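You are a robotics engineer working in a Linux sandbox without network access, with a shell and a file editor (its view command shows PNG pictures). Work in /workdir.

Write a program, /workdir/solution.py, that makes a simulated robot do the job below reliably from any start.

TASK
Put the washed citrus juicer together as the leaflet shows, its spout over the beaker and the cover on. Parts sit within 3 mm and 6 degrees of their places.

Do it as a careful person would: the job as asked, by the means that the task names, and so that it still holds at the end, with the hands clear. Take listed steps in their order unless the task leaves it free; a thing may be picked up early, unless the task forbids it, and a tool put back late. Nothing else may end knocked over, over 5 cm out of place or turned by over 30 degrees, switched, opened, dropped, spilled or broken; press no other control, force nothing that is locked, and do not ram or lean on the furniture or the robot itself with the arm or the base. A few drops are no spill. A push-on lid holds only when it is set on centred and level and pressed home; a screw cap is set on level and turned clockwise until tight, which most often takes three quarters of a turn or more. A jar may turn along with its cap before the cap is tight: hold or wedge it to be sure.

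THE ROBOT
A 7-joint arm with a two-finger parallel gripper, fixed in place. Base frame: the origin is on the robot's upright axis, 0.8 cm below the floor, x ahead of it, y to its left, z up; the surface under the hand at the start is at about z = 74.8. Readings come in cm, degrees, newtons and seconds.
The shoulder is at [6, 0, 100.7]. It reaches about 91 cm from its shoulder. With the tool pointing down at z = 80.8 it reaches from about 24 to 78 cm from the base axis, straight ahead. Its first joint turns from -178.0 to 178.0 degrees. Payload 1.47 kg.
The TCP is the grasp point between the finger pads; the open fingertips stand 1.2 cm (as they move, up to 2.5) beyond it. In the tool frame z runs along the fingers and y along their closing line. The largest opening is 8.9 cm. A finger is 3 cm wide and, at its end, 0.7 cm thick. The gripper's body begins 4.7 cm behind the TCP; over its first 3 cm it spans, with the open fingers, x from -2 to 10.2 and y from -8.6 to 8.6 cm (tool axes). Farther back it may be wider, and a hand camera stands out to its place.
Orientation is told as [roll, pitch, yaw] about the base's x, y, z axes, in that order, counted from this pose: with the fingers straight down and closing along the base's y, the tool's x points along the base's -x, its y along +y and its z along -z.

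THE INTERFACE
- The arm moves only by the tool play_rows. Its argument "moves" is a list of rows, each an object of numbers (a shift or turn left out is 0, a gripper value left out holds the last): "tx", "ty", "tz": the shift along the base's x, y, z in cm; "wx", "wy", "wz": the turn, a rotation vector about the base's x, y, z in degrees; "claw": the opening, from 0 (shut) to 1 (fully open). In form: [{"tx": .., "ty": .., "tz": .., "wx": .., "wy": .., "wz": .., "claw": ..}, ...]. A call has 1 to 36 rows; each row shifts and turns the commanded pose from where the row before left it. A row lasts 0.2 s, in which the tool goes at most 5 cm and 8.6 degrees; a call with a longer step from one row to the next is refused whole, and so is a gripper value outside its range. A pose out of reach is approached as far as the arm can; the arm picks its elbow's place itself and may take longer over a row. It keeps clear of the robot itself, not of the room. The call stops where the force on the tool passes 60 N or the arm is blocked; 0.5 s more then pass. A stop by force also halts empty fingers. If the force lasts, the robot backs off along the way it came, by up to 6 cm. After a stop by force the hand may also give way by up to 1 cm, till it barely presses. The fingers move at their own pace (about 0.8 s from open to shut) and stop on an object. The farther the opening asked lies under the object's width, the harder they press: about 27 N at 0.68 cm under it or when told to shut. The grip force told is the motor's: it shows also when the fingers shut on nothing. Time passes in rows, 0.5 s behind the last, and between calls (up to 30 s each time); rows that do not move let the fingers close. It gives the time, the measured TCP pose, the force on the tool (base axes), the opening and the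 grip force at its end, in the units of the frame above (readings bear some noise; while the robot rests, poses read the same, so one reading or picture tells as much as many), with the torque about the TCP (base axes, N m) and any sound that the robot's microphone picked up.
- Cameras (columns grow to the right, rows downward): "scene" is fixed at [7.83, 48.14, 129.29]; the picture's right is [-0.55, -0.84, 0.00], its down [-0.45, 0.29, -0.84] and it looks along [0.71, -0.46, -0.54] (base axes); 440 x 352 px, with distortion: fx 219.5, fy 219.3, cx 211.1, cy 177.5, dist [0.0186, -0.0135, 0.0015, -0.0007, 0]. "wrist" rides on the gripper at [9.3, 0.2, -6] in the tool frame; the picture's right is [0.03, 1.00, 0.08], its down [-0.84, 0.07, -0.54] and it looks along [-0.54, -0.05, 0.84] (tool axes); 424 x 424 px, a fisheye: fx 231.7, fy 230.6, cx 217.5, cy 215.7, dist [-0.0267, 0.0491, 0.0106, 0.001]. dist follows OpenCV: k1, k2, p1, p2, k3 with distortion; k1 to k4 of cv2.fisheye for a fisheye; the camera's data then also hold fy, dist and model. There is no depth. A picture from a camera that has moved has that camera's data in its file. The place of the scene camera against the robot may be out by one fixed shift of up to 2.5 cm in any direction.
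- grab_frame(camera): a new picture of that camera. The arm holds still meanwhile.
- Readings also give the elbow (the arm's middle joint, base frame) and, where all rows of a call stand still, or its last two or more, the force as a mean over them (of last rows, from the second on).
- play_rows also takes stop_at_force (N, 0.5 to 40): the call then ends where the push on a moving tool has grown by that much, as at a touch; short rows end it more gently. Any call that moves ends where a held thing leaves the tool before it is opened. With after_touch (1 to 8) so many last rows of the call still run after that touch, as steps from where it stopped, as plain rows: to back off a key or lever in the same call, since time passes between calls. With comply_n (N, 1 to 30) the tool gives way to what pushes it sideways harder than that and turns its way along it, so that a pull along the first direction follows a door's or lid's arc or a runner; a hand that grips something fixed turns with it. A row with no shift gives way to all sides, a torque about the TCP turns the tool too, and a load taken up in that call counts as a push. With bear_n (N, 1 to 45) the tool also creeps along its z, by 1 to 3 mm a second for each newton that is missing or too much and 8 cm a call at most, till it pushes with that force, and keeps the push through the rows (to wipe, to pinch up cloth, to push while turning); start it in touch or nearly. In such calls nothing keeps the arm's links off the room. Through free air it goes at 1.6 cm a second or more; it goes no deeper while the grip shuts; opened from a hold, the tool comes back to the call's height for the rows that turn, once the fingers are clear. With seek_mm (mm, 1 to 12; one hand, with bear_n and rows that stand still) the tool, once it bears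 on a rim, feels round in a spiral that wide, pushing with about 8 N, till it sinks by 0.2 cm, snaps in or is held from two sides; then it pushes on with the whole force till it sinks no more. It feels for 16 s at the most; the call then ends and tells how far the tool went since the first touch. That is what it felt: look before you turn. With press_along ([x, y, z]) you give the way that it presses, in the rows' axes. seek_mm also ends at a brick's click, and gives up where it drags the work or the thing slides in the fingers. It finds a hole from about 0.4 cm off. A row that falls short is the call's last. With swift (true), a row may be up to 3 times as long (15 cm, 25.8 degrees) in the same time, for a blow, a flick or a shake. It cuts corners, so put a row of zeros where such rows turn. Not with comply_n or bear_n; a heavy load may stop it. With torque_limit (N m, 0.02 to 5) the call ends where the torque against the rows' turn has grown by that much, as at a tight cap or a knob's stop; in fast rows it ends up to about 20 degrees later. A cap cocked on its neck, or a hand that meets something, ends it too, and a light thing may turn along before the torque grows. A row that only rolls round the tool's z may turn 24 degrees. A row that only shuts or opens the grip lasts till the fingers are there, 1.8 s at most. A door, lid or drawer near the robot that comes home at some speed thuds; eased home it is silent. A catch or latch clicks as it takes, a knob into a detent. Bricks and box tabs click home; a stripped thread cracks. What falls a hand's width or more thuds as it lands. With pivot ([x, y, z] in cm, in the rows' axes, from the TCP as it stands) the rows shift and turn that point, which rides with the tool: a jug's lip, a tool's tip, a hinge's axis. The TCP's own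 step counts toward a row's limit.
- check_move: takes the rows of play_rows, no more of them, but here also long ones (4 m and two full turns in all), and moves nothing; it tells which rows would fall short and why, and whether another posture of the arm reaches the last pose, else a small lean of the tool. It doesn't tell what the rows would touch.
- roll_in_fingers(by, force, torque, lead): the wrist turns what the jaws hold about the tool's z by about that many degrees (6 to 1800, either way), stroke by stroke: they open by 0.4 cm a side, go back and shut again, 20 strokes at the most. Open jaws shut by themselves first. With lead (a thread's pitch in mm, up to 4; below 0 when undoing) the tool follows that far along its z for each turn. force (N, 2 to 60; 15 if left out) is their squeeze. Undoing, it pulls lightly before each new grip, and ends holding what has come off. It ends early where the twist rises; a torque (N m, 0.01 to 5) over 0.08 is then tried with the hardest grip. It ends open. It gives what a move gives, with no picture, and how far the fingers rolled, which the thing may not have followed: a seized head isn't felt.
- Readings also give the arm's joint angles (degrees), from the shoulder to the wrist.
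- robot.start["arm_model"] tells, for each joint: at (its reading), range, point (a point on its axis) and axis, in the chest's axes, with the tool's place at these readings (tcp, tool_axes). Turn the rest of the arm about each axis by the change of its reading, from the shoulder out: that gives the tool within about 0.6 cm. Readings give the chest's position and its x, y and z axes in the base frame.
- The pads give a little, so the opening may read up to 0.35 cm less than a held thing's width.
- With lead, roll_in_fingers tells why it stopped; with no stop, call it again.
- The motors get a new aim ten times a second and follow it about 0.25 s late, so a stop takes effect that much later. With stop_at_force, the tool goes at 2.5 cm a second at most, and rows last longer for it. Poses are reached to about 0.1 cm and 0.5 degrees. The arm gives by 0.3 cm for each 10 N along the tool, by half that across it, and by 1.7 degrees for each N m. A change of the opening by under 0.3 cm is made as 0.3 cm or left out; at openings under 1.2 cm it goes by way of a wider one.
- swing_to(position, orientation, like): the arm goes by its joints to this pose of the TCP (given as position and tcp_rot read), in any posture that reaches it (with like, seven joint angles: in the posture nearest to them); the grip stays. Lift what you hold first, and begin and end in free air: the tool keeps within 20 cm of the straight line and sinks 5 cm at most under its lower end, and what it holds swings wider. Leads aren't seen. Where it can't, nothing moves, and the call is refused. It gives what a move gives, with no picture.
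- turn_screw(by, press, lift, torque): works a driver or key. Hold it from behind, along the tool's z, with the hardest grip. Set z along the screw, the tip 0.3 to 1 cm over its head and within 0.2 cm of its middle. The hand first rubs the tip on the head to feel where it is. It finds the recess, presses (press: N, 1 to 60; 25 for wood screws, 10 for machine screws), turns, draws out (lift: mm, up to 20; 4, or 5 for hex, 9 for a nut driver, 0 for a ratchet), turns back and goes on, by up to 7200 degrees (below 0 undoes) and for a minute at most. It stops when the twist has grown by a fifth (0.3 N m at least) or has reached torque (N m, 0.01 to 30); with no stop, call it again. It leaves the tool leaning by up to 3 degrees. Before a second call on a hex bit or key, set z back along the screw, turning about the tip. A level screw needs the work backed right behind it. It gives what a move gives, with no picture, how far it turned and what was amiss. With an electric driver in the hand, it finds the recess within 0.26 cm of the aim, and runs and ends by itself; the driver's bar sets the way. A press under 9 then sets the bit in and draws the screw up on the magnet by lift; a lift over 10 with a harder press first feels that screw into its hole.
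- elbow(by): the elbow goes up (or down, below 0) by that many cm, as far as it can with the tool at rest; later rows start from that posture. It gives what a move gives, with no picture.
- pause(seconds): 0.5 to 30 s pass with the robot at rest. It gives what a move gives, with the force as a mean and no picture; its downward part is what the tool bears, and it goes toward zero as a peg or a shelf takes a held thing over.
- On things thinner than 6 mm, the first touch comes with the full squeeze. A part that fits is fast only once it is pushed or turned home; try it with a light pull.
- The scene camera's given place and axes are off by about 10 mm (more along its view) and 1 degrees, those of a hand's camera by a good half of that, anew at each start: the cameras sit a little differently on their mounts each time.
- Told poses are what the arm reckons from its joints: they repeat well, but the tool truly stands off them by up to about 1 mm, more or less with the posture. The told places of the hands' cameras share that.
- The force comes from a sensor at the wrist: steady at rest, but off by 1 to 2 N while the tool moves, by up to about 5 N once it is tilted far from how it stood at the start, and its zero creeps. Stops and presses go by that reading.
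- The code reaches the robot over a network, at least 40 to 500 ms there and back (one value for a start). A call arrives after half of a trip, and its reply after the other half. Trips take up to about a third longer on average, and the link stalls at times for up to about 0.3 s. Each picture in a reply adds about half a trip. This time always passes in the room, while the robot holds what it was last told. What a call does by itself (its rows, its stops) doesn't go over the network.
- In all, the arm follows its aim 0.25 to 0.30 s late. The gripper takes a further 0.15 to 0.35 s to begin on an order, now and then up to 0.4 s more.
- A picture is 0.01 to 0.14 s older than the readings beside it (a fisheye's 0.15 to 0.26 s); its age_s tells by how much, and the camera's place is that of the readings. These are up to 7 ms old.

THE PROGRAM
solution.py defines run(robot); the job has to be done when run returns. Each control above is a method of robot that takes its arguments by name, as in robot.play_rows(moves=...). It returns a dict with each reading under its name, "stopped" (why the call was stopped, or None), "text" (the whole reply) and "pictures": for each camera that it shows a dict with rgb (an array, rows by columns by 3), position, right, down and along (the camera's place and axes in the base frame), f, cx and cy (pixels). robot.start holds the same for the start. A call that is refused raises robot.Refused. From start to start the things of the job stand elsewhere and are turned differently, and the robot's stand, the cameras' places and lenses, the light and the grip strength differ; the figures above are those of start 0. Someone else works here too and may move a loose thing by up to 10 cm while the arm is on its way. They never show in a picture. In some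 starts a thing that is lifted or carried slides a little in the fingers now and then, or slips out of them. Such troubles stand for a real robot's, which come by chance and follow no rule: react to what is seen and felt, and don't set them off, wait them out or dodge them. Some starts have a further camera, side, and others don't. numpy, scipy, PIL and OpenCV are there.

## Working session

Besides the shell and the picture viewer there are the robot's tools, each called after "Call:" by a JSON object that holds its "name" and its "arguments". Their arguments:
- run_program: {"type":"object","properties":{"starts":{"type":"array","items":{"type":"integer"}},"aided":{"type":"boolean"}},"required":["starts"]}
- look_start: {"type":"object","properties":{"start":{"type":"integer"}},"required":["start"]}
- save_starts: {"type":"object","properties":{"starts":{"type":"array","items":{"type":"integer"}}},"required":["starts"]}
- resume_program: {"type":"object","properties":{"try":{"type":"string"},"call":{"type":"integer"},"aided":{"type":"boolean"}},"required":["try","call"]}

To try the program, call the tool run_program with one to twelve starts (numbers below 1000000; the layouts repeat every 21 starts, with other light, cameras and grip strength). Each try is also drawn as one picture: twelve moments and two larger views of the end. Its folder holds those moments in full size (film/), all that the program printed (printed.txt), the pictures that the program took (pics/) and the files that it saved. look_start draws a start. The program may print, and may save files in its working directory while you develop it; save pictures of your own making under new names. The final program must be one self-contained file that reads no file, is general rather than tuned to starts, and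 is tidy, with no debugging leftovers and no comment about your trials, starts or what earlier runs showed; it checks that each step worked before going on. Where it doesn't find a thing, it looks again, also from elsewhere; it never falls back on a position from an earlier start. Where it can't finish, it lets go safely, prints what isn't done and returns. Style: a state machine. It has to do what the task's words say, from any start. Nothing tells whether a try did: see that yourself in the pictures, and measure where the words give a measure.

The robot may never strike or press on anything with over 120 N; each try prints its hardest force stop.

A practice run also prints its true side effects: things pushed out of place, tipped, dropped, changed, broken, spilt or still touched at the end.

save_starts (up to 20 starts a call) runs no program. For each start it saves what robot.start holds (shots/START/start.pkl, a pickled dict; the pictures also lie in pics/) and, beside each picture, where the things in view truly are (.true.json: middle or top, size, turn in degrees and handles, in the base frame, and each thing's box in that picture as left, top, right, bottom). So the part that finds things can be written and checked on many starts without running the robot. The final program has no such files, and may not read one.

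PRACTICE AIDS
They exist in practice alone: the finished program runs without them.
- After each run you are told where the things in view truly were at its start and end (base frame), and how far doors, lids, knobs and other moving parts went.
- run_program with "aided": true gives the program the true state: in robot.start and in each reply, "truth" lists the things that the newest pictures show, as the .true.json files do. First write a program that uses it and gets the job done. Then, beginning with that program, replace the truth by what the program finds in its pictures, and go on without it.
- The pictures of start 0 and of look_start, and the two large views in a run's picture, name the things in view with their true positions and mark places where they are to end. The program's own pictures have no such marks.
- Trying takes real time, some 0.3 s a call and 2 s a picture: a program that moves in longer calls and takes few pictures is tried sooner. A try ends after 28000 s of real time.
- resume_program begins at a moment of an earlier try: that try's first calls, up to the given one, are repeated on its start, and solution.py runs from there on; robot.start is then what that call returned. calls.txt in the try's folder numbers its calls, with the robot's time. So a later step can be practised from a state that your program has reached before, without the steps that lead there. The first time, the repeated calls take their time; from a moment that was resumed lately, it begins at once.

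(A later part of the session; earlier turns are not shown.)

Call:
{"name": "run_program", "arguments": {"starts": [1,2,4,5,7,8,10,11,12,13,15,16], "aided": true}}

```text
start 1: the program ran to its end; ended at 67 s after 39 calls; force stops 0; side effects: none; picture: runs/013_start1/film.png
truly, at the start (base frame, cm): juicer motor middle [56.6, -2.2, 78.8], turned -76.0 degrees; drip pan middle [48.1, 19.0, 74.5], turned -46.0 degrees; drip grid middle [45.3, 30.9, 74.9], turned -174.0 degrees; juice beaker middle [56.8, 16.0, 76.5], turned -93.0 degrees; drive shaft middle [46.1, -28.9, 77.0], turned 133.0 degrees; juice bowl middle [63.5, 27.8, 76.1], turned -156.0 degrees; pulp strainer middle [51.0, -41.8, 74.5], turned -97.0 degrees; small reamer middle [54.4, -29.4, 75.3], turned -124.0 degrees; large reamer middle [64.5, -29.2, 76.1], turned 130.0 degrees; dust cover middle [66.1, -43.8, 77.6], turned -91.0 degrees; parts tray middle [56.5, 24.0, 73.9], turned -85.0 degrees
truly, at the end (base frame, cm): juicer motor middle [56.6, -2.2, 78.8], turned -76.0 degrees; drip pan middle [48.1, 19.0, 74.5], turned -46.0 degrees; drip grid middle [45.3, 30.9, 74.9], turned -174.0 degrees; juice beaker middle [56.8, 16.0, 76.5], turned -93.0 degrees; drive shaft middle [46.1, -28.9, 77.0], turned 133.0 degrees; juice bowl middle [63.5, 27.8, 76.1], turned -156.0 degrees; pulp strainer middle [51.0, -41.8, 74.5], turned -97.0 degrees; small reamer middle [54.4, -29.4, 75.3], turned -124.0 degrees; large reamer middle [64.5, -29.2, 76.1], turned 130.0 degrees; dust cover middle [66.1, -43.8, 77.6], turned -91.0 degrees; teal t-shirt middle [88.5, 11.0, 77.6], its own corners (two of the hem, then the upper outer ends) [[79.1, 10.3, 73.7], [89.6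, 12.8, 73.4], [80.2, -1.7, 74.4], [81.7, 17.1, 73.3]], the middle of its top edge [99.6, 7.5, 73.7], 12% lying open; citrus juicer leaflet middle [87.1, -32.3, 86.5], turned -91.0 degrees; parts tray middle [56.5, 24.0, 73.9], turned -85.0 degrees
      #1 swing t4 [63.8, -1.23, 101.2] [0.1, 5.2, 178.7] F [-0.1, 0.1, 0.4] w 8.89 0.1 q [0, 16, -2, 91, 0, 68, 0]  
      #4 swing t9 [60.17, -2.02, 92.8] [0.1, -0.1, 53.6] F [-0.2, -0.1, -0.1] w 8.89 0.0 q [-1, 16, -2, 104, 1, 61, 124]  
      #7 swing t14 [64.85, -8.47, 97.73] [0.2, -12.0, 118.9] F [0.3, -0.1, -0.1] w 8.89 0.2 q [-12, 32, 1, 70, 9, 86, 48]  
      #10 swing t20 [58.49, -4.84, 91.89] [0.1, 19.9, -121.0] F [-0.4, 0.2, 0.4] w 8.89 0.0 q [-16, 9, 4, 117, 24, 50, -85]  
      #13 swing t24 [59.74, 0.46, 94.57] [0.0, -0.1, -56.0] F [0.0, 0.5, 0.2] w 8.89 0.0 q [1, 14, 0, 103, 0, 63, -123]  
      #16 swing t28 [61.43, -24.73, 100.52] [0.2, 0.3, -73.2] F [0.0, -0.2, 0.3] w 8.89 0.0 q [-24, 27, 0, 74, 0, 78, -131]  
      #19 swing t34 [56.39, -27.03, 98.04] [0.2, 32.2, 152.0] F [-0.2, 0.0, 0.0] w 8.89 0.0 q [-23, 1, -5, 127, 0, 20, 0]  
      #22 swing t38 [65.81, -28.49, 99.03] [0.2, 5.1, -138.1] F [0.2, 0.2, 0.3] w 8.89 0.1 q [-28, 40, 1, 57, 4, 81, -69]  
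      #25 swing t45 [62.45, 22.28, 100.5] [-0.1, 0.1, 70.9] F [-0.1, 0.1, 0.0] w 8.89 0.1 q [24, 27, -3, 75, 1, 78, 130]  
      #28 swing t50 [57.46, 24.87, 98.07] [0.2, 31.9, -154.1] F [0.0, 0.3, 0.4] w 8.89 0.1 q [17, 1, 8, 127, -1, 20, 0]  
      #31 swing t55 [66.99, 25.92, 99.12] [0.1, 5.1, 135.8] F [-0.1, -0.1, -0.1] w 8.89 0.1 q [26, 40, -3, 56, -3, 82, 69]  
      #34 swing t60 [61.98, -1.19, 99.22] [-0.1, 20.2, 178.7] F [-0.1, 0.1, 0.3] w 8.89 0.0 q [2, 3, -3, 116, 0, 41, 0]  
      #37 play_ t65 [75.01, -1.38, 94.25] [1.5, 74.8, -179.9] F [0.1, 0.3, 0.6] w 8.89 0.0 q [-1, 36, 1, 118, 1, -50, -1]  
calls 39 pics 15 cpu 0.483453199

start 2: the program ran to its end; ended at 58 s after 39 calls; force stops 0; side effects: none; picture: runs/013_start2/film.png
truly, at the start (base frame, cm): juicer motor middle [63.1, -7.8, 80.4], turned 76.0 degrees; drip pan middle [57.9, 28.0, 75.8], turned 118.0 degrees; drip grid middle [56.4, 14.6, 76.3], turned 32.0 degrees; juice beaker middle [63.2, -31.6, 78.0], turned 125.0 degrees; drive shaft middle [50.6, -30.7, 78.4], turned -61.0 degrees; juice bowl middle [65.4, -44.7, 77.5], turned 60.0 degrees; pulp strainer middle [50.2, -46.3, 75.8], turned -172.0 degrees; small reamer middle [55.4, -32.7, 76.7], turned 127.0 degrees; large reamer middle [65.3, 14.9, 77.5], turned -58.0 degrees; dust cover middle [71.8, 24.5, 79.1], turned -137.0 degrees
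truly, at the end (base frame, cm): juicer motor middle [63.1, -7.8, 80.4], turned 76.0 degrees; drip pan middle [57.9, 28.0, 75.8], turned 118.0 degrees; drip grid middle [56.4, 14.6, 76.3], turned 32.0 degrees; juice beaker middle [63.2, -31.6, 78.0], turned 125.0 degrees; juice bowl middle [65.4, -44.7, 77.5], turned 60.0 degrees; pulp strainer middle [50.2, -46.3, 75.8], turned -172.0 degrees; large reamer middle [65.3, 14.9, 77.5], turned -58.0 degrees; dust cover middle [71.8, 24.5, 79.1], turned -137.0 degrees; teal t-shirt middle [92.7, 5.7, 78.9], its own corners (two of the hem, then the upper outer ends) [[83.2, 5.8, 75.0], [94.0, 7.5, 74.7], [83.3, -6.2, 75.7], [86.5, 12.4, 74.6]], the middle of its top edge [103.4, 1.3, 74.9], 12% lying open; citrus juicer leaflet middle [88.2, -37.1, 87.8], turned -96.0 degrees; parts tray middle [65.8, 21.5, 75.2], turned -94.0 degrees; parts tray middle [59.1, -40.5, 75.2], turned -95.0 degrees
      #1 swing t4 [61.74, -7.05, 102.43] [0.1, 4.9, 172.9] F [0.3, -0.4, 0.1] w 8.87 0.0 q [-11, 12, 4, 93, -1, 69, 1]  
      #4 swing t8 [58.12, -7.48, 94.03] [-0.2, 0.1, 47.9] F [0.4, -0.2, 0.0] w 8.87 0.0 q [-5, 12, -3, 107, 0, 61, 124]  
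      #7 swing t12 [61.98, -14.49, 99.06] [-0.1, -11.9, 112.9] F [0.3, -0.2, 0.1] w 8.87 0.0 q [-18, 28, 0, 75, 9, 85, 48]  
      #10 swing t17 [56.14, -10.13, 93.17] [0.2, 20.0, -127.0] F [0.1, 0.0, 0.2] w 8.87 0.0 q [-21, 6, 3, 119, 24, 51, -86]  
      #13 swing t20 [57.9, -5.01, 95.9] [-0.2, -0.1, -61.9] F [0.4, 0.0, 0.2] w 8.87 0.0 q [-6, 10, 1, 106, 0, 64, -123]  
      #16 swing t24 [58.63, -30.17, 101.77] [0.0, 0.1, -79.2] F [0.0, -0.2, -0.1] w 8.87 0.0 q [-30, 27, 0, 72, 0, 81, -131]  
      #19 swing t30 [53.3, -32.21, 99.32] [0.1, 31.9, 145.6] F [0.1, 0.3, -0.3] w 8.87 0.0 q [-28, 0, -7, 126, 0, 22, 1]  
      #22 swing t33 [62.5, -34.57, 100.42] [-0.2, 5.0, -144.1] F [0.0, -0.2, 0.1] w 8.87 0.0 q [-34, 41, 1, 53, 4, 85, -69]  
      #25 swing t40 [64.5, 16.22, 101.85] [-0.2, 0.0, 64.6] F [0.0, -0.1, -0.1] w 8.87 0.1 q [16, 27, -1, 72, 0, 80, 131]  
      #28 swing t44 [59.79, 19.28, 99.31] [0.2, 31.8, -160.1] F [0.4, 0.4, -0.2] w 8.87 0.0 q [14, 0, 6, 126, 0, 22, 0]  
      #31 swing t48 [69.4, 19.36, 100.41] [0.1, 5.1, 129.8] F [0.0, 0.2, 0.3] w 8.87 0.1 q [20, 41, -3, 53, -3, 84, 69]  
      #34 swing t52 [61.51, -7.11, 100.49] [0.0, 20.2, 172.6] F [0.4, 0.5, 0.0] w 8.87 0.1 q [-4, 2, -4, 115, 0, 43, 0]  
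      #37 play_ t56 [74.44, -8.68, 95.46] [-0.2, 74.9, 172.7] F [0.0, 0.7, -0.3] w 8.87 0.1 q [-8, 35, 0, 119, 0, -48, 0]  
calls 39 pics 15 cpu 0.406230086

start 4: the program ran to its end; ended at 52 s after 39 calls; force stops 0; side effects: none; picture: runs/013_start4/film.png
truly, at the start (base frame, cm): juicer motor middle [55.0, 5.8, 79.2], turned -143.0 degrees; drip pan middle [51.9, 29.5, 74.9], turned 39.0 degrees; drip grid middle [50.7, 39.8, 75.4], turned -51.0 degrees; juice beaker middle [62.1, 24.0, 77.0], turned 16.0 degrees; drive shaft middle [51.1, -20.2, 77.5], turned -136.0 degrees; juice bowl middle [69.0, -32.8, 76.5], turned -102.0 degrees; pulp strainer middle [54.3, -38.5, 75.0], turned -31.0 degrees; small reamer middle [59.2, -21.4, 75.8], turned 150.0 degrees; large reamer middle [69.4, -22.5, 76.5], turned -15.0 degrees; dust cover middle [65.0, 38.8, 78.1], turned 111.0 degrees
truly, at the end (base frame, cm): juicer motor middle [55.0, 5.8, 79.2], turned -143.0 degrees; drip pan middle [51.9, 29.5, 74.9], turned 39.0 degrees; drip grid middle [50.7, 39.8, 75.4], turned -51.0 degrees; juice beaker middle [62.1, 24.0, 77.0], turned 16.0 degrees; juice bowl middle [69.0, -32.8, 76.5], turned -102.0 degrees; large reamer middle [69.4, -22.5, 76.5], turned -15.0 degrees; dust cover middle [65.0, 38.8, 78.1], turned 111.0 degrees; teal t-shirt middle [92.5, 20.6, 78.0], its own corners (two of the hem, then the upper outer ends) [[83.1, 19.6, 74.2], [93.5, 22.5, 73.8], [84.6, 7.7, 74.8], [85.5, 26.6, 73.8]], the middle of its top edge [103.6, 17.4, 74.1], 12% lying open; citrus juicer leaflet middle [92.5, -20.0, 86.9], turned -90.0 degrees; parts tray middle [60.8, 34.1, 74.4], turned -89.0 degrees; parts tray middle [63.3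, -31.1, 74.4], turned -90.0 degrees
      #1 swing t3 [60.61, 2.53, 101.68] [0.0, 5.2, -177.4] F [0.0, 0.1, 0.3] w 8.89 0.1 q [-1, 9, 4, 99, -1, 67, 0]  
      #4 swing t8 [57.07, 1.52, 93.28] [0.0, 0.0, 57.7] F [0.1, 0.1, 0.1] w 8.89 0.1 q [6, 10, -5, 111, 1, 60, 123]  
      #7 swing t11 [62.08, -4.66, 98.23] [0.1, -11.9, 122.8] F [0.2, -0.4, -0.6] w 8.89 0.1 q [-8, 24, 0, 81, 9, 82, 47]  
      #10 swing t16 [55.61, -1.42, 92.35] [0.0, 20.1, -117.4] F [-0.3, -0.5, -0.6] w 8.89 0.1 q [-14, 4, 5, 123, 25, 49, -87]  
      #13 swing t18 [56.47, 3.84, 95.05] [0.0, 0.1, -52.1] F [-0.1, 0.1, 0.0] w 8.89 0.0 q [3, 8, 2, 110, 0, 62, -123]  
      #16 swing t22 [63.04, -20.68, 100.96] [-0.1, 0.0, -69.1] F [0.0, 0.0, 0.0] w 8.89 0.0 q [-20, 27, 0, 73, 0, 80, -131]  
      #19 swing t27 [58.07, -23.55, 98.58] [-0.1, 32.1, 155.7] F [-0.2, 1.1, 1.4] w 8.89 0.0 q [-21, 1, -4, 126, 0, 21, -1]  
      #22 swing t30 [67.59, -24.38, 99.65] [0.1, 4.9, -134.2] F [-0.2, 0.0, -0.1] w 8.89 0.2 q [-24, 40, 1, 55, 4, 82, -69]  
      #25 swing t36 [60.88, 26.1, 101.01] [-0.3, 0.1, 74.7] F [0.0, 0.1, 0.1] w 8.89 0.0 q [27, 27, -2, 74, 1, 79, 130]  
      #28 swing t40 [55.64, 28.29, 98.52] [0.2, 31.9, -150.4] F [-0.3, -0.1, -0.1] w 8.89 0.1 q [21, 1, 8, 126, -1, 21, 1]  
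      #31 swing t44 [65.09, 29.96, 99.61] [-0.1, 5.0, 139.7] F [-0.4, 0.0, 0.0] w 8.89 0.0 q [30, 40, -2, 55, -3, 82, 69]  
      #34 swing t47 [61.95, 2.55, 99.7] [0.0, 20.0, -177.5] F [0.3, 0.3, 0.4] w 8.89 0.0 q [6, 3, -3, 116, 0, 42, 0]  
      #37 play_ t51 [74.96, 3.23, 94.68] [1.2, 75.0, -176.3] F [-0.5, 1.6, 2.0] w 8.89 0.0 q [3, 36, 0, 118, 0, -50, 0]  
calls 39 pics 15 cpu 0.461043605

start 5: the program ran to its end; ended at 53 s after 39 calls; force stops 0; side effects: none; picture: runs/013_start5/film.png
truly, at the start (base frame, cm): juicer motor middle [52.7, 5.7, 79.0], turned 174.0 degrees; drip pan middle [54.7, 43.1, 74.7], turned -21.0 degrees; drip grid middle [54.7, 30.5, 75.1], turned 166.0 degrees; juice beaker middle [62.8, 28.9, 76.7], turned 128.0 degrees; drive shaft middle [51.8, -13.6, 77.2], turned -85.0 degrees; juice bowl middle [72.4, -26.8, 76.3], turned 32.0 degrees; pulp strainer middle [55.4, -30.4, 74.7], turned -176.0 degrees; small reamer middle [58.8, -16.8, 75.5], turned -27.0 degrees; large reamer middle [69.6, -15.3, 76.3], turned 168.0 degrees; dust cover middle [67.9, 41.8, 77.8], turned 159.0 degrees; parts tray middle [64.5, -23.2, 74.1], turned -89.0 degrees
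truly, at the end (base frame, cm): juicer motor middle [52.7, 5.7, 79.0], turned 174.0 degrees; drip pan middle [54.7, 43.1, 74.7], turned -21.0 degrees; drip grid middle [54.7, 30.5, 75.1], turned 166.0 degrees; juice beaker middle [62.8, 28.9, 76.7], turned 128.0 degrees; drive shaft middle [51.8, -13.6, 77.2], turned -85.0 degrees; juice bowl middle [72.4, -26.8, 76.3], turned 32.0 degrees; pulp strainer middle [55.4, -30.4, 74.7], turned -176.0 degrees; large reamer middle [69.6, -15.3, 76.3], turned 168.0 degrees; dust cover middle [67.9, 41.8, 77.8], turned 159.0 degrees; citrus juicer leaflet middle [92.7, -19.5, 86.7], turned -89.0 degrees; teal t-shirt middle [91.9, 24.6, 77.8], its own corners (two of the hem, then the upper outer ends) [[82.4, 23.4, 74.0], [92.9, 26.5, 73.6], [84.1, 11.5, 74.6], [84.8, 30.4, 73.6]], the middle of its top edge [103.1, 21.6, 73.9], 12% lying open; parts tray middle [64.5, -23.2, 74.1], turned -89.0 degrees; parts tray middle [62.7, 38.2, 74.1], turned -95.0 degrees
      #1 swing t4 [55.31, 1.57, 101.45] [0.1, 4.8, -178.1] F [-0.2, 0.1, 0.1] w 8.88 0.0 q [-11, -1, 13, 111, 0, 65, 0]  
      #4 swing t8 [51.75, 0.57, 93.09] [0.0, 0.1, 56.6] F [-0.1, -0.3, 0.0] w 8.88 0.2 q [-11, 0, 11, 123, 0, 57, 124]  
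      #7 swing t12 [56.66, -5.69, 97.99] [0.1, -12.3, 121.7] F [0.1, -0.1, 0.1] w 8.88 0.0 q [-12, 14, 2, 97, 9, 78, 46]  
      #10 swing t16 [50.23, -2.39, 92.21] [0.1, 19.9, -118.3] F [0.7, 0.1, 0.1] w 8.88 0.0 q [-16, -6, 5, 134, 26, 49, -89]  
      #13 swing t19 [51.15, 3.01, 94.87] [0.0, -0.1, -53.1] F [-0.2, 0.1, 0.0] w 8.88 0.1 q [-8, -2, 12, 123, 0, 60, -123]  
      #16 swing t22 [62.67, -21.6, 100.89] [0.2, -0.1, -70.0] F [-0.3, 0.1, 0.3] w 8.88 0.0 q [-21, 27, 0, 74, 0, 79, -131]  
      #19 swing t28 [57.77, -24.33, 98.31] [0.1, 32.0, 154.8] F [0.2, 0.2, -0.1] w 8.88 0.0 q [-17, 1, -8, 126, 0, 20, 0]  
      #22 swing t31 [67.2, -25.36, 99.45] [0.2, 5.1, -135.3] F [-0.2, 0.1, 0.0] w 8.88 0.1 q [-26, 40, 3, 56, 3, 82, -69]  
      #25 swing t37 [61.21, 25.2, 100.81] [0.0, -0.1, 73.9] F [-0.1, 0.0, 0.0] w 8.88 0.0 q [27, 27, -3, 74, 2, 79, 130]  
      #28 swing t41 [56.13, 27.51, 98.34] [-0.2, 32.1, -151.3] F [0.7, 0.2, 0.0] w 8.88 0.0 q [20, 1, 9, 127, 0, 20, 0]  
      #31 swing t45 [65.51, 29.04, 99.36] [-0.1, 5.1, 138.9] F [-0.1, 0.1, -0.2] w 8.88 0.1 q [29, 40, -2, 56, -3, 82, 69]  
      #34 swing t48 [61.98, 1.71, 99.49] [0.1, 19.8, -178.2] F [0.0, 0.4, -0.2] w 8.88 0.1 q [4, 3, -3, 116, 0, 42, 0]  
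      #37 play_ t52 [74.94, 2.19, 94.47] [0.5, 75.1, -177.4] F [1.1, 0.0, 0.1] w 8.88 0.1 q [1, 36, 1, 118, 0, -50, -1]  
calls 39 pics 15 cpu 0.460471204

start 7: the program ran to its end; ended at 65 s after 39 calls; force stops 0; side effects: none; picture: runs/013_start7/film.png
truly, at the start (base frame, cm): juicer motor middle [49.0, -15.9, 80.2], turned 29.0 degrees; drip pan middle [54.1, 17.5, 75.9], turned 175.0 degrees; drip grid middle [52.9, 7.0, 76.4], turned 67.0 degrees; juice beaker middle [59.7, -44.6, 78.0], turned -142.0 degrees; drive shaft middle [46.0, -42.5, 78.4], turned -160.0 degrees; juice bowl middle [66.5, 17.2, 77.5], turned -11.0 degrees; pulp strainer middle [49.0, -56.5, 76.0], turned -37.0 degrees; small reamer middle [52.4, -43.4, 76.8], turned 57.0 degrees; large reamer middle [61.8, 5.2, 77.5], turned 52.0 degrees; dust cover middle [64.2, -56.3, 79.0], turned 108.0 degrees
truly, at the end (base frame, cm): juicer motor middle [43.8, -14.3, 80.2], turned 33.0 degrees; drip pan middle [54.1, 17.5, 75.9], turned 175.0 degrees; drip grid middle [52.9, 7.0, 76.4], turned 67.0 degrees; juice beaker middle [59.7, -44.6, 78.0], turned -142.0 degrees; juice bowl middle [66.5, 17.2, 77.5], turned -11.0 degrees; pulp strainer middle [49.0, -56.5, 76.0], turned -37.0 degrees; large reamer middle [61.8, 5.2, 77.5], turned 52.0 degrees; dust cover middle [64.2, -56.3, 79.0], turned 108.0 degrees; teal t-shirt middle [88.5, -2.2, 79.0], its own corners (two of the hem, then the upper outer ends) [[79.0, -2.4, 75.2], [89.6, -0.3, 74.8], [79.6, -14.5, 75.9], [82.0, 4.3, 74.8]], the middle of its top edge [99.3, -6.2, 75.1], 12% lying open; citrus juicer leaflet middle [85.8, -43.8, 87.9], turned -94.0 degrees; parts tray middle [57.6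, -51.0, 75.4], turned -88.0 degrees; parts tray middle [61.6, 14.1, 75.4], turned -90.0 degrees
      #1 swing t3 [49.88, -13.02, 102.71] [0.0, 4.8, 163.6] F [0.0, 0.2, -0.5] w 8.87 0.1 q [-16, -8, -1, 117, 0, 66, 0]  
      #4 swing t9 [46.15, -12.81, 94.27] [-0.1, 0.0, 38.6] F [-0.2, -0.2, 0.0] w 8.87 0.1 q [-23, -8, 5, 130, 1, 58, 123]  
      #7 swing t13 [48.81, -20.33, 99.22] [0.0, -12.1, 103.6] F [0.3, 0.4, -0.3] w 8.87 0.1 q [-28, 6, -2, 104, 9, 78, 44]  
      #10 swing t19 [43.83, -15.12, 93.41] [0.0, 20.0, -136.4] F [0.2, -0.1, -0.2] w 8.87 0.1 q [-28, -13, -2, 139, 24, 51, -89]  
      #13 swing t23 [46.35, -10.34, 96.06] [0.0, -0.2, -71.1] F [0.2, 0.3, 0.0] w 8.87 0.0 q [-15, -10, 1, 128, 0, 61, -123]  
      #16 swing t27 [52.97, -38.49, 102.0] [-0.2, 0.3, -88.5] F [0.1, 0.0, -0.6] w 8.87 0.0 q [-39, 28, 0, 71, 0, 82, -131]  
      #19 swing t32 [47.36, -39.39, 99.5] [-0.1, 32.1, 136.4] F [-0.2, 0.2, -0.3] w 8.87 0.0 q [-38, 0, -6, 126, 0, 22, 0]  
      #22 swing t37 [56.17, -43.35, 100.54] [-0.2, 4.9, -153.6] F [-0.1, 0.3, -0.1] w 8.87 0.2 q [-43, 42, 0, 52, 4, 85, -69]  
      #25 swing t44 [66.37, 6.6, 102.03] [0.0, 0.1, 55.4] F [0.1, 0.0, -0.1] w 8.87 0.1 q [7, 27, -1, 72, 0, 81, 130]  
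      #28 swing t49 [62.22, 10.37, 99.53] [0.2, 31.9, -169.4] F [0.0, -0.4, -0.5] w 8.87 0.0 q [6, 0, 5, 125, 0, 23, 0]  
      #31 swing t54 [71.59, 8.88, 100.58] [-0.3, 5.0, 120.4] F [0.2, 0.1, -0.3] w 8.87 0.1 q [10, 40, 0, 54, -4, 84, 69]  
      #34 swing t58 [59.66, -15.98, 100.72] [-0.2, 20.0, 163.2] F [0.1, 0.1, -0.7] w 8.87 0.0 q [-15, 2, -2, 115, 0, 43, 0]  
      #37 play_ t63 [72.22, -19.65, 95.66] [1.1, 75.1, 164.6] F [0.4, -0.7, -1.5] w 8.87 0.1 q [-15, 35, -2, 119, 0, -48, 1]  
calls 39 pics 15 cpu 0.436370385

start 8: the program ran to its end; ended at 68 s after 39 calls; force stops 0; side effects: none; picture: runs/013_start8/film.png
truly, at the start (base frame, cm): juicer motor middle [56.4, 46.4, 80.3], turned 126.0 degrees; drip pan middle [37.3, 52.8, 75.7], turned 22.0 degrees; drip grid middle [30.8, 60.4, 76.2], turned 31.0 degrees; juice beaker middle [46.4, 55.5, 77.9], turned -67.0 degrees; drive shaft middle [61.0, 16.7, 78.4], turned -56.0 degrees; juice bowl middle [40.3, 68.9, 77.4], turned -94.0 degrees; pulp strainer middle [75.6, 9.5, 75.8], turned 135.0 degrees; small reamer middle [66.5, 20.7, 76.6], turned 7.0 degrees; large reamer middle [69.2, 26.3, 77.4], turned -51.0 degrees; dust cover middle [82.0, 22.9, 79.0], turned -131.0 degrees; parts tray middle [38.9, 62.8, 75.1], turned -46.0 degrees
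truly, at the end (base frame, cm): juicer motor middle [56.4, 46.4, 80.3], turned 126.0 degrees; drip pan middle [37.3, 52.8, 75.7], turned 22.0 degrees; drip grid middle [30.8, 60.4, 76.2], turned 31.0 degrees; juice beaker middle [46.4, 55.5, 77.9], turned -67.0 degrees; drive shaft middle [61.0, 16.7, 78.4], turned -56.0 degrees; juice bowl middle [40.3, 68.9, 77.4], turned -94.0 degrees; pulp strainer middle [75.6, 9.5, 75.8], turned 135.0 degrees; small reamer middle [66.5, 20.7, 76.6], turned 7.0 degrees; large reamer middle [69.2, 26.3, 77.4], turned -51.0 degrees; dust cover middle [82.0, 22.9, 79.0], turned -131.0 degrees; parts tray middle [38.9, 62.8, 75.1], turned -46.0 degrees; teal t-shirt middle [64.9, 73.9, 78.8], its own corners (two of the hem, then the upper outer ends) [[58.5, 66.9, 74.9], [64.4, 76.0, 74.6], [67.7, 59.0, 75.6], [55.7, 73.7, 74.5]], the middle of its top edge [75.3, 79.0, 74.9], 12% lying open; parts tray middle [74.8, 19.7, 75.1], turned -37.0 degrees; citrus juicer leaflet middle [93.7, 41.7, 87.7], turned -48.0 degrees
      #1 swing t3 [54.95, 45.82, 102.33] [0.1, 4.9, -137.1] F [-0.3, -0.1, 0.4] w 8.88 0.1 q [44, 40, -1, 52, 0, 83, 0]  
      #4 swing t9 [52.9, 42.74, 93.99] [0.0, 0.0, 98.1] F [0.1, -0.1, 0.2] w 8.88 0.1 q [43, 34, -1, 74, 1, 72, 124]  
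      #7 swing t13 [57.13, 38.62, 98.86] [0.0, -11.9, 163.1] F [0.4, -0.2, 0.1] w 8.88 0.0 q [33, 48, 2, 42, 8, 98, 51]  
      #10 swing t19 [53.68, 39.56, 93.1] [0.1, 20.0, -76.8] F [0.2, 0.0, 0.3] w 8.88 0.0 q [31, 25, 3, 93, 21, 56, -80]  
      #13 swing t23 [50.86, 44.16, 95.73] [0.0, 0.1, -11.7] F [0.0, -0.1, 0.0] w 8.88 0.1 q [43, 33, 2, 73, -1, 74, -123]  
      #16 swing t27 [62.88, 21.13, 101.72] [0.1, -0.1, -29.1] F [0.3, -0.1, 0.1] w 8.88 0.1 q [20, 27, 0, 73, 0, 80, -130]  
      #19 swing t32 [60.88, 15.93, 99.22] [-0.2, 31.8, -164.0] F [0.1, -0.1, 0.1] w 8.88 0.1 q [20, 0, -4, 126, 0, 22, 0]  
      #22 swing t38 [68.66, 21.37, 100.36] [0.0, 5.1, -94.1] F [0.3, 0.1, 0.0] w 8.88 0.1 q [16, 41, 2, 54, 4, 84, -69]  
      #25 swing t45 [30.82, 55.36, 101.69] [-0.1, -0.1, 115.1] F [0.1, -0.2, 0.3] w 8.88 0.1 q [66, 27, 0, 73, 0, 80, 131]  
      #28 swing t50 [25.46, 53.73, 99.25] [0.1, 32.1, -110.0] F [0.1, -0.2, 0.1] w 8.88 0.0 q [61, 0, 9, 126, -1, 22, 1]  
      #31 swing t55 [31.51, 61.16, 100.33] [0.0, 5.2, -179.8] F [-0.1, -0.2, -0.2] w 8.88 0.1 q [69, 41, 0, 54, -5, 84, 69]  
      #34 swing t60 [46.86, 38.33, 100.4] [-0.1, 20.2, -137.0] F [0.0, 0.2, -0.2] w 8.88 0.0 q [43, 2, 1, 115, 0, 42, 0]  
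      #37 play_ t66 [56.38, 47.02, 95.41] [0.7, 74.6, -136.2] F [0.0, -0.2, 0.2] w 8.88 0.0 q [45, 35, -3, 119, -1, -48, 2]  
calls 39 pics 15 cpu 0.49166074

start 10: the program ran to its end; ended at 69 s after 39 calls; force stops 0; side effects: none; picture: runs/013_start10/film.png
truly, at the start (base frame, cm): juicer motor middle [66.0, 2.9, 80.1], turned 11.0 degrees; drip pan middle [57.6, 37.5, 75.7], turned -14.0 degrees; drip grid middle [57.6, 24.2, 76.2], turned 83.0 degrees; juice beaker middle [66.5, 24.5, 77.8], turned 35.0 degrees; drive shaft middle [52.1, -18.8, 78.3], turned 66.0 degrees; juice bowl middle [72.4, 36.8, 77.3], turned -144.0 degrees; pulp strainer middle [57.7, -31.3, 75.8], turned 59.0 degrees; small reamer middle [61.3, -21.9, 76.6], turned 67.0 degrees; large reamer middle [71.5, -18.1, 77.3], turned -160.0 degrees; dust cover middle [73.0, -30.1, 78.9], turned -83.0 degrees
truly, at the end (base frame, cm): juicer motor middle [66.0, 2.9, 80.1], turned 11.0 degrees; drip pan middle [57.6, 37.5, 75.7], turned -14.0 degrees; drip grid middle [57.6, 24.2, 76.2], turned 83.0 degrees; juice beaker middle [66.5, 24.5, 77.8], turned 35.0 degrees; drive shaft middle [52.1, -18.8, 78.3], turned 66.0 degrees; juice bowl middle [72.4, 36.8, 77.3], turned -144.0 degrees; pulp strainer middle [57.7, -31.3, 75.8], turned 59.0 degrees; large reamer middle [71.5, -18.1, 77.3], turned -160.0 degrees; dust cover middle [73.0, -30.1, 78.9], turned -83.0 degrees; teal t-shirt middle [93.7, 19.7, 78.8], its own corners (two of the hem, then the upper outer ends) [[84.2, 18.9, 74.9], [94.8, 21.6, 74.6], [85.5, 6.9, 75.6], [86.9, 25.8, 74.5]], the middle of its top edge [104.8, 16.3, 74.9], 12% lying open; parts tray middle [65.5, 32.3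, 75.2], turned -87.0 degrees; citrus juicer leaflet middle [92.7, -23.6, 87.7], turned -91.0 degrees; parts tray middle [65.1, -27.6, 75.2], turned -92.0 degrees
      #1 swing t4 [68.2, 7.54, 102.37] [-0.1, 5.2, -172.9] F [0.1, 0.0, 0.5] w 8.88 0.1 q [7, 27, 0, 73, 0, 75, 0]  
      #4 swing t9 [64.67, 6.25, 93.97] [-0.1, 0.0, 61.9] F [0.4, 0.4, 0.0] w 8.88 0.0 q [8, 24, -2, 89, 1, 66, 124]  
      #7 swing t14 [70.19, 0.5, 98.85] [-0.1, -12.3, 127.1] F [0.5, 0.4, -0.1] w 8.88 0.0 q [-4, 50, 2, 39, 8, 99, 51]  
      #10 swing t20 [63.48, 3.23, 93.12] [0.2, 20.1, -113.0] F [0.1, 0.0, 0.2] w 8.88 0.0 q [-4, 17, 1, 104, 23, 54, -83]  
      #13 swing t24 [63.93, 8.56, 95.77] [0.2, 0.0, -48.0] F [0.2, 0.0, 0.2] w 8.88 0.0 q [7, 23, 2, 88, -1, 68, -123]  
      #16 swing t28 [64.45, -16.46, 101.69] [0.1, 0.2, -64.9] F [0.4, -0.2, 0.1] w 8.88 0.1 q [-16, 27, 0, 72, 0, 81, -131]  
      #19 swing t35 [59.73, -19.64, 99.29] [0.1, 32.2, 159.9] F [0.4, 0.1, 0.3] w 8.88 0.0 q [-15, 0, -5, 126, 0, 22, 0]  
      #22 swing t39 [69.28, -19.76, 100.35] [0.0, 5.0, -130.1] F [-0.1, -0.2, 0.3] w 8.88 0.1 q [-20, 41, 1, 53, 4, 84, -69]  
      #25 swing t46 [58.75, 30.07, 101.71] [-0.1, -0.1, 78.9] F [0.4, -0.2, 0.2] w 8.88 0.1 q [30, 27, -1, 72, 1, 80, 130]  
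      #28 swing t52 [53.45, 31.88, 99.22] [0.1, 32.0, -146.2] F [0.0, -0.1, 0.2] w 8.88 0.1 q [25, 0, 9, 126, 0, 22, 0]  
      #31 swing t57 [62.71, 34.31, 100.31] [-0.1, 5.3, 143.7] F [0.2, -0.2, 0.2] w 8.88 0.0 q [34, 41, -2, 54, -4, 84, 69]  
      #34 swing t61 [61.6, 6.71, 100.47] [0.0, 20.2, -173.1] F [0.4, -0.2, 0.4] w 8.88 0.0 q [9, 2, -2, 115, 0, 42, 0]  
      #37 play_ t66 [74.48, 8.29, 95.41] [-0.1, 74.8, -172.9] F [0.1, 0.0, 0.3] w 8.88 0.1 q [6, 35, 1, 119, 0, -48, 0]  
calls 39 pics 15 cpu 0.495841372

start 11: the program ran to its end; ended at 54 s after 39 calls; force stops 0; side effects: none; picture: runs/013_start11/film.png
truly, at the start (base frame, cm): juicer motor middle [55.0, -4.1, 78.7], turned -53.0 degrees; drip pan middle [51.1, 30.8, 74.4], turned -177.0 degrees; drip grid middle [52.6, 15.2, 74.8], turned 26.0 degrees; juice beaker middle [71.2, -27.3, 76.4], turned -132.0 degrees; drive shaft middle [57.0, -24.5, 76.9], turned -38.0 degrees; juice bowl middle [66.6, 27.2, 76.0], turned -160.0 degrees; pulp strainer middle [58.2, -40.1, 74.4], turned -171.0 degrees; small reamer middle [60.8, -26.3, 75.2], turned -113.0 degrees; large reamer middle [61.6, 16.9, 76.0], turned -7.0 degrees; dust cover middle [73.9, -41.5, 77.5], turned -76.0 degrees; parts tray middle [66.4, -35.0, 73.8], turned -88.0 degrees
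truly, at the end (base frame, cm): juicer motor middle [55.0, -4.1, 78.7], turned -53.0 degrees; drip pan middle [51.1, 30.8, 74.4], turned -177.0 degrees; drip grid middle [52.6, 15.2, 74.8], turned 26.0 degrees; juice beaker middle [71.2, -27.3, 76.4], turned -132.0 degrees; juice bowl middle [66.6, 27.2, 76.0], turned -160.0 degrees; large reamer middle [61.6, 16.9, 76.0], turned -7.0 degrees; dust cover middle [73.9, -41.5, 77.5], turned -76.0 degrees; teal t-shirt middle [89.4, 15.0, 77.5], its own corners (two of the hem, then the upper outer ends) [[80.1, 13.3, 73.6], [90.3, 17.0, 73.3], [82.6, 1.5, 74.3], [82.0, 20.4, 73.2]], the middle of its top edge [100.8, 12.8, 73.5], 12% lying open; citrus juicer leaflet middle [92.8, -28.1, 86.4], turned -85.0 degrees; parts tray middle [60.6, 23.9, 73.8], turned -82.0 degrees; parts tray middle [66.4, -35.0, 73.8], turned -88.0 degrees
      #1 swing t4 [61.48, -1.62, 101.04] [0.1, 4.7, 178.2] F [0.1, -0.2, 0.0] w 8.89 0.0 q [-3, 11, 1, 97, 0, 67, 0]  
      #4 swing t8 [57.83, -2.22, 92.68] [-0.1, 0.0, 53.3] F [-0.1, 0.3, 0.0] w 8.89 0.0 q [2, 11, -4, 110, 1, 59, 124]  
      #7 swing t12 [62.4, -8.84, 97.63] [0.0, -12.1, 118.5] F [-0.1, 0.1, -0.2] w 8.89 0.1 q [-14, 26, 2, 79, 8, 82, 47]  
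      #10 swing t16 [56.19, -5.18, 91.75] [0.2, 20.0, -121.4] F [0.2, 0.0, 0.1] w 8.89 0.0 q [-16, 6, 3, 122, 25, 49, -87]  
      #13 swing t19 [57.4, 0.05, 94.39] [0.1, -0.2, -56.4] F [-0.1, 0.1, 0.0] w 8.89 0.2 q [0, 9, 0, 109, 0, 61, -123]  
      #16 swing t23 [61.29, -24.98, 100.44] [0.0, 0.1, -73.5] F [0.2, 0.3, 0.1] w 8.89 0.0 q [-24, 27, 0, 74, 0, 78, -131]  
      #19 swing t28 [56.2, -27.34, 97.93] [0.1, 31.8, 151.4] F [-0.3, -0.2, 0.0] w 8.89 0.0 q [-22, 1, -6, 127, 0, 20, 0]  
      #22 swing t31 [65.62, -28.85, 99.05] [-0.2, 5.1, -138.5] F [-0.2, 0.0, -0.1] w 8.89 0.1 q [-28, 40, 1, 56, 4, 82, -69]  
      #25 swing t37 [62.59, 21.87, 100.37] [-0.1, 0.0, 70.5] F [0.0, -0.2, 0.3] w 8.89 0.0 q [22, 27, -1, 75, 0, 78, 130]  
      #28 swing t42 [57.6, 24.51, 97.89] [0.1, 32.0, -154.5] F [0.2, 0.2, 0.0] w 8.89 0.0 q [16, 1, 9, 127, -1, 20, 0]  
      #31 swing t45 [67.09, 25.52, 98.98] [0.0, 5.1, 135.3] F [-0.3, 0.3, -0.1] w 8.89 0.0 q [26, 40, -2, 57, -3, 81, 69]  
      #34 swing t48 [61.94, -1.57, 99.13] [0.0, 20.2, 178.5] F [-0.1, -0.1, 0.2] w 8.89 0.2 q [1, 3, -3, 117, 0, 40, 0]  
      #37 play_ t52 [75.02, -2.0, 94.23] [0.0, 75.0, 178.1] F [-0.3, -0.2, 0.3] w 8.89 0.1 q [-1, 37, 0, 118, 1, -50, 0]  
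calls 39 pics 15 cpu 0.468536678

start 12: the program ran to its end; ended at 61 s after 39 calls; force stops 0; side effects: none; picture: runs/013_start12/film.png
truly, at the start (base frame, cm): juicer motor middle [51.8, 44.4, 79.6], turned -19.0 degrees; drip pan middle [32.6, 51.8, 75.2], turned 43.0 degrees; drip grid middle [22.6, 57.9, 75.7], turned 8.0 degrees; juice beaker middle [68.3, 32.9, 77.3], turned 23.0 degrees; drive shaft middle [61.3, 21.8, 77.8], turned 159.0 degrees; juice bowl middle [33.2, 66.1, 76.8], turned 52.0 degrees; pulp strainer middle [73.3, 13.7, 75.2], turned -24.0 degrees; small reamer middle [65.8, 26.3, 76.0], turned -49.0 degrees; large reamer middle [40.5, 56.6, 76.8], turned -86.0 degrees; dust cover middle [78.9, 27.1, 78.4], turned -7.0 degrees; parts tray middle [32.9, 61.2, 74.6], turned -34.0 degrees
truly, at the end (base frame, cm): juicer motor middle [51.8, 44.4, 79.6], turned -19.0 degrees; drip pan middle [32.6, 51.8, 75.2], turned 43.0 degrees; drip grid middle [22.6, 57.9, 75.7], turned 8.0 degrees; juice beaker middle [68.3, 32.9, 77.3], turned 23.0 degrees; juice bowl middle [33.2, 66.1, 76.8], turned 52.0 degrees; pulp strainer middle [73.3, 13.7, 75.2], turned -24.0 degrees; small reamer middle [65.8, 26.3, 76.0], turned -49.0 degrees; large reamer middle [40.5, 56.6, 76.8], turned -86.0 degrees; dust cover middle [78.9, 27.1, 78.4], turned -7.0 degrees; parts tray middle [32.9, 61.2, 74.6], turned -34.0 degrees; teal t-shirt middle [57.0, 77.7, 78.3], its own corners (two of the hem, then the upper outer ends) [[51.4, 70.1, 74.4], [56.3, 79.7, 74.1], [61.2, 63.0, 75.1], [47.9, 76.6, 74.0]], the middle of its top edge [67.0, 83.7, 74.4], 12% lying open; citrus juicer leaflet middle [89.2, 47.1, 87.2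], turned -43.0 degrees; parts tray middle [73.6, 23.7, 74.6], turned -35.0 degrees
      #1 swing t4 [53.29, 48.58, 101.82] [-0.1, 5.2, -134.1] F [0.0, 0.2, 0.0] w 8.88 0.0 q [47, 42, -2, 50, 2, 83, -1]  
      #4 swing t9 [53.37, 47.53, 93.49] [-0.1, 0.1, 100.9] F [0.2, 0.3, 0.0] w 8.88 0.1 q [46, 45, -2, 57, 2, 78, 124]  
      #7 swing t13 [55.66, 41.64, 98.37] [-0.1, -12.0, 166.0] F [-0.3, 0.4, -0.5] w 8.88 0.0 q [36, 53, 0, 35, 9, 100, 51]  
      #10 swing t18 [54.42, 44.37, 92.57] [0.2, 20.0, -74.0] F [-0.5, 0.0, 0.0] w 8.88 0.1 q [35, 33, 2, 81, 20, 60, -78]  
      #13 swing t21 [51.33, 48.89, 95.31] [-0.1, 0.0, -9.2] F [-0.6, 0.1, 0.2] w 8.88 0.0 q [46, 44, 3, 56, -2, 80, -123]  
      #16 swing t25 [61.82, 23.82, 101.16] [0.2, 0.1, -26.0] F [0.0, 0.0, 0.3] w 8.88 0.0 q [24, 27, -1, 73, 1, 80, -131]  
      #19 swing t30 [60.16, 18.5, 98.75] [0.2, 32.1, -161.1] F [0.1, -0.1, -0.1] w 8.88 0.1 q [24, 1, -5, 126, 0, 21, 0]  
      #22 swing t34 [67.59, 24.52, 99.79] [0.1, 5.1, -91.1] F [-0.1, -0.3, 0.1] w 8.88 0.0 q [20, 40, 0, 55, 5, 83, -69]  
      #25 swing t42 [28.31, 56.49, 101.23] [0.0, -0.1, 117.7] F [-0.2, -0.2, -0.1] w 8.88 0.1 q [70, 27, -2, 73, 1, 80, 130]  
      #28 swing t47 [22.91, 54.61, 98.68] [0.0, 32.1, -107.4] F [-0.1, 0.0, 0.0] w 8.88 0.1 q [62, 1, 11, 126, 0, 21, 1]  
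      #31 swing t51 [28.7, 62.28, 99.79] [-0.1, 5.0, -177.4] F [-0.3, -0.1, 0.2] w 8.88 0.1 q [71, 41, 0, 55, -5, 83, 70]  
      #34 swing t55 [45.09, 40.09, 99.89] [-0.3, 20.1, -134.3] F [-0.1, -0.2, 0.2] w 8.88 0.0 q [44, 2, 2, 116, 0, 42, 0]  
      #37 play_ t59 [54.08, 49.42, 94.89] [0.4, 74.9, -134.2] F [-0.1, 0.3, -0.4] w 8.88 0.1 q [49, 36, -4, 119, 0, -49, 2]  
calls 39 pics 15 cpu 0.500105666

start 13: the program ran to its end; ended at 55 s after 39 calls; force stops 0; side effects: none; picture: runs/013_start13/film.png
truly, at the start (base frame, cm): juicer motor middle [56.2, -8.3, 79.4], turned 78.0 degrees; drip pan middle [58.5, 14.9, 74.6], turned -9.0 degrees; drip grid middle [52.8, 28.0, 75.1], turned -148.0 degrees; juice beaker middle [67.8, 14.5, 76.9], turned -147.0 degrees; drive shaft middle [57.9, -31.3, 77.4], turned -136.0 degrees; juice bowl middle [66.6, 29.8, 76.4], turned 19.0 degrees; pulp strainer middle [60.1, -41.7, 74.7], turned -31.0 degrees; small reamer middle [63.6, -26.5, 75.5], turned -141.0 degrees; large reamer middle [72.5, -27.5, 76.4], turned -164.0 degrees; dust cover middle [74.4, -42.3, 78.1], turned -8.0 degrees
truly, at the end (base frame, cm): juicer motor middle [56.2, -8.3, 79.4], turned 78.0 degrees; drip pan middle [58.5, 14.9, 74.6], turned -9.0 degrees; drip grid middle [52.8, 28.0, 75.1], turned -148.0 degrees; juice beaker middle [67.8, 14.5, 76.9], turned -147.0 degrees; juice bowl middle [66.6, 29.8, 76.4], turned 19.0 degrees; pulp strainer middle [60.1, -41.7, 74.7], turned -31.0 degrees; large reamer middle [72.5, -27.5, 76.4], turned -164.0 degrees; dust cover middle [74.4, -42.3, 78.1], turned -8.0 degrees; citrus juicer leaflet middle [95.0, -30.1, 86.6], turned -87.0 degrees; parts tray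 middle [67.6, -37.7, 74.0], turned -89.0 degrees; teal t-shirt middle [93.2, 13.1, 77.6], its own corners (two of the hem, then the upper outer ends) [[83.8, 11.7, 73.8], [94.1, 15.1, 73.4], [85.8, -0.2, 74.5], [86.0, 18.8, 73.4]], the middle of its top edge [104.5, 10.4, 73.7], 12% lying open; parts tray middle [63.7, 22.7, 74.0], turned -73.0 degrees
      #1 swing t4 [54.61, -7.84, 101.28] [-0.1, 4.9, 170.8] F [-0.1, -0.1, 0.0] w 8.88 0.2 q [-2, -1, -7, 112, 0, 64, 0]  
      #4 swing t8 [50.93, -8.08, 92.89] [0.0, 0.2, 45.7] F [0.2, -0.2, 0.2] w 8.88 0.1 q [-3, 0, -7, 124, 0, 57, 124]  
      #7 swing t12 [54.6, -15.17, 97.85] [0.1, -12.0, 110.9] F [-0.2, -0.2, 0.1] w 8.88 0.2 q [-21, 14, 0, 97, 9, 78, 45]  
      #10 swing t17 [48.88, -10.63, 91.99] [0.0, 20.0, -129.4] F [0.0, -0.3, 0.2] w 8.88 0.1 q [-24, -6, 3, 134, 26, 48, -89]  
      #13 swing t20 [50.8, -5.6, 94.63] [-0.1, -0.2, -64.0] F [-0.3, -0.1, 0.2] w 8.88 0.1 q [-16, -2, 9, 123, 0, 59, -123]  
      #16 swing t23 [57.53, -32.04, 100.56] [-0.2, 0.0, -81.1] F [0.1, 0.1, 0.3] w 8.88 0.1 q [-30, 27, -2, 74, 1, 79, -131]  
      #19 swing t28 [52.16, -33.72, 98.13] [0.0, 31.8, 143.8] F [0.2, -0.4, 0.2] w 8.88 0.1 q [-31, 1, -5, 126, 0, 20, 0]  
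      #22 swing t31 [61.3, -36.43, 99.22] [0.0, 5.0, -146.2] F [0.1, -0.4, 0.1] w 8.88 0.0 q [-35, 40, 1, 56, 4, 82, -69]  
      #25 swing t38 [64.96, 14.25, 100.6] [0.0, -0.1, 62.9] F [0.1, -0.1, 0.3] w 8.88 0.0 q [14, 27, -1, 75, 0, 78, 130]  
      #28 swing t42 [60.43, 17.52, 98.12] [0.1, 32.1, -161.8] F [-0.2, -0.2, 0.0] w 8.88 0.1 q [13, 1, 5, 127, 0, 20, 0]  
      #31 swing t46 [69.95, 17.25, 99.23] [-0.1, 4.9, 127.7] F [0.0, -0.2, 0.3] w 8.88 0.0 q [17, 40, 0, 56, -4, 82, 70]  
      #34 swing t50 [61.26, -8.98, 99.31] [0.0, 20.2, 170.6] F [0.4, -0.4, 0.4] w 8.88 0.1 q [-8, 3, -1, 116, 0, 41, 0]  
      #37 play_ t54 [74.22, -11.0, 94.29] [0.7, 75.0, 171.8] F [0.1, -0.6, 0.3] w 8.88 0.1 q [-10, 37, 0, 118, 0, -50, 0]  
calls 39 pics 15 cpu 0.432516547

start 15: the program ran to its end; ended at 57 s after 39 calls; force stops 0; side effects: none; picture: runs/013_start15/film.png
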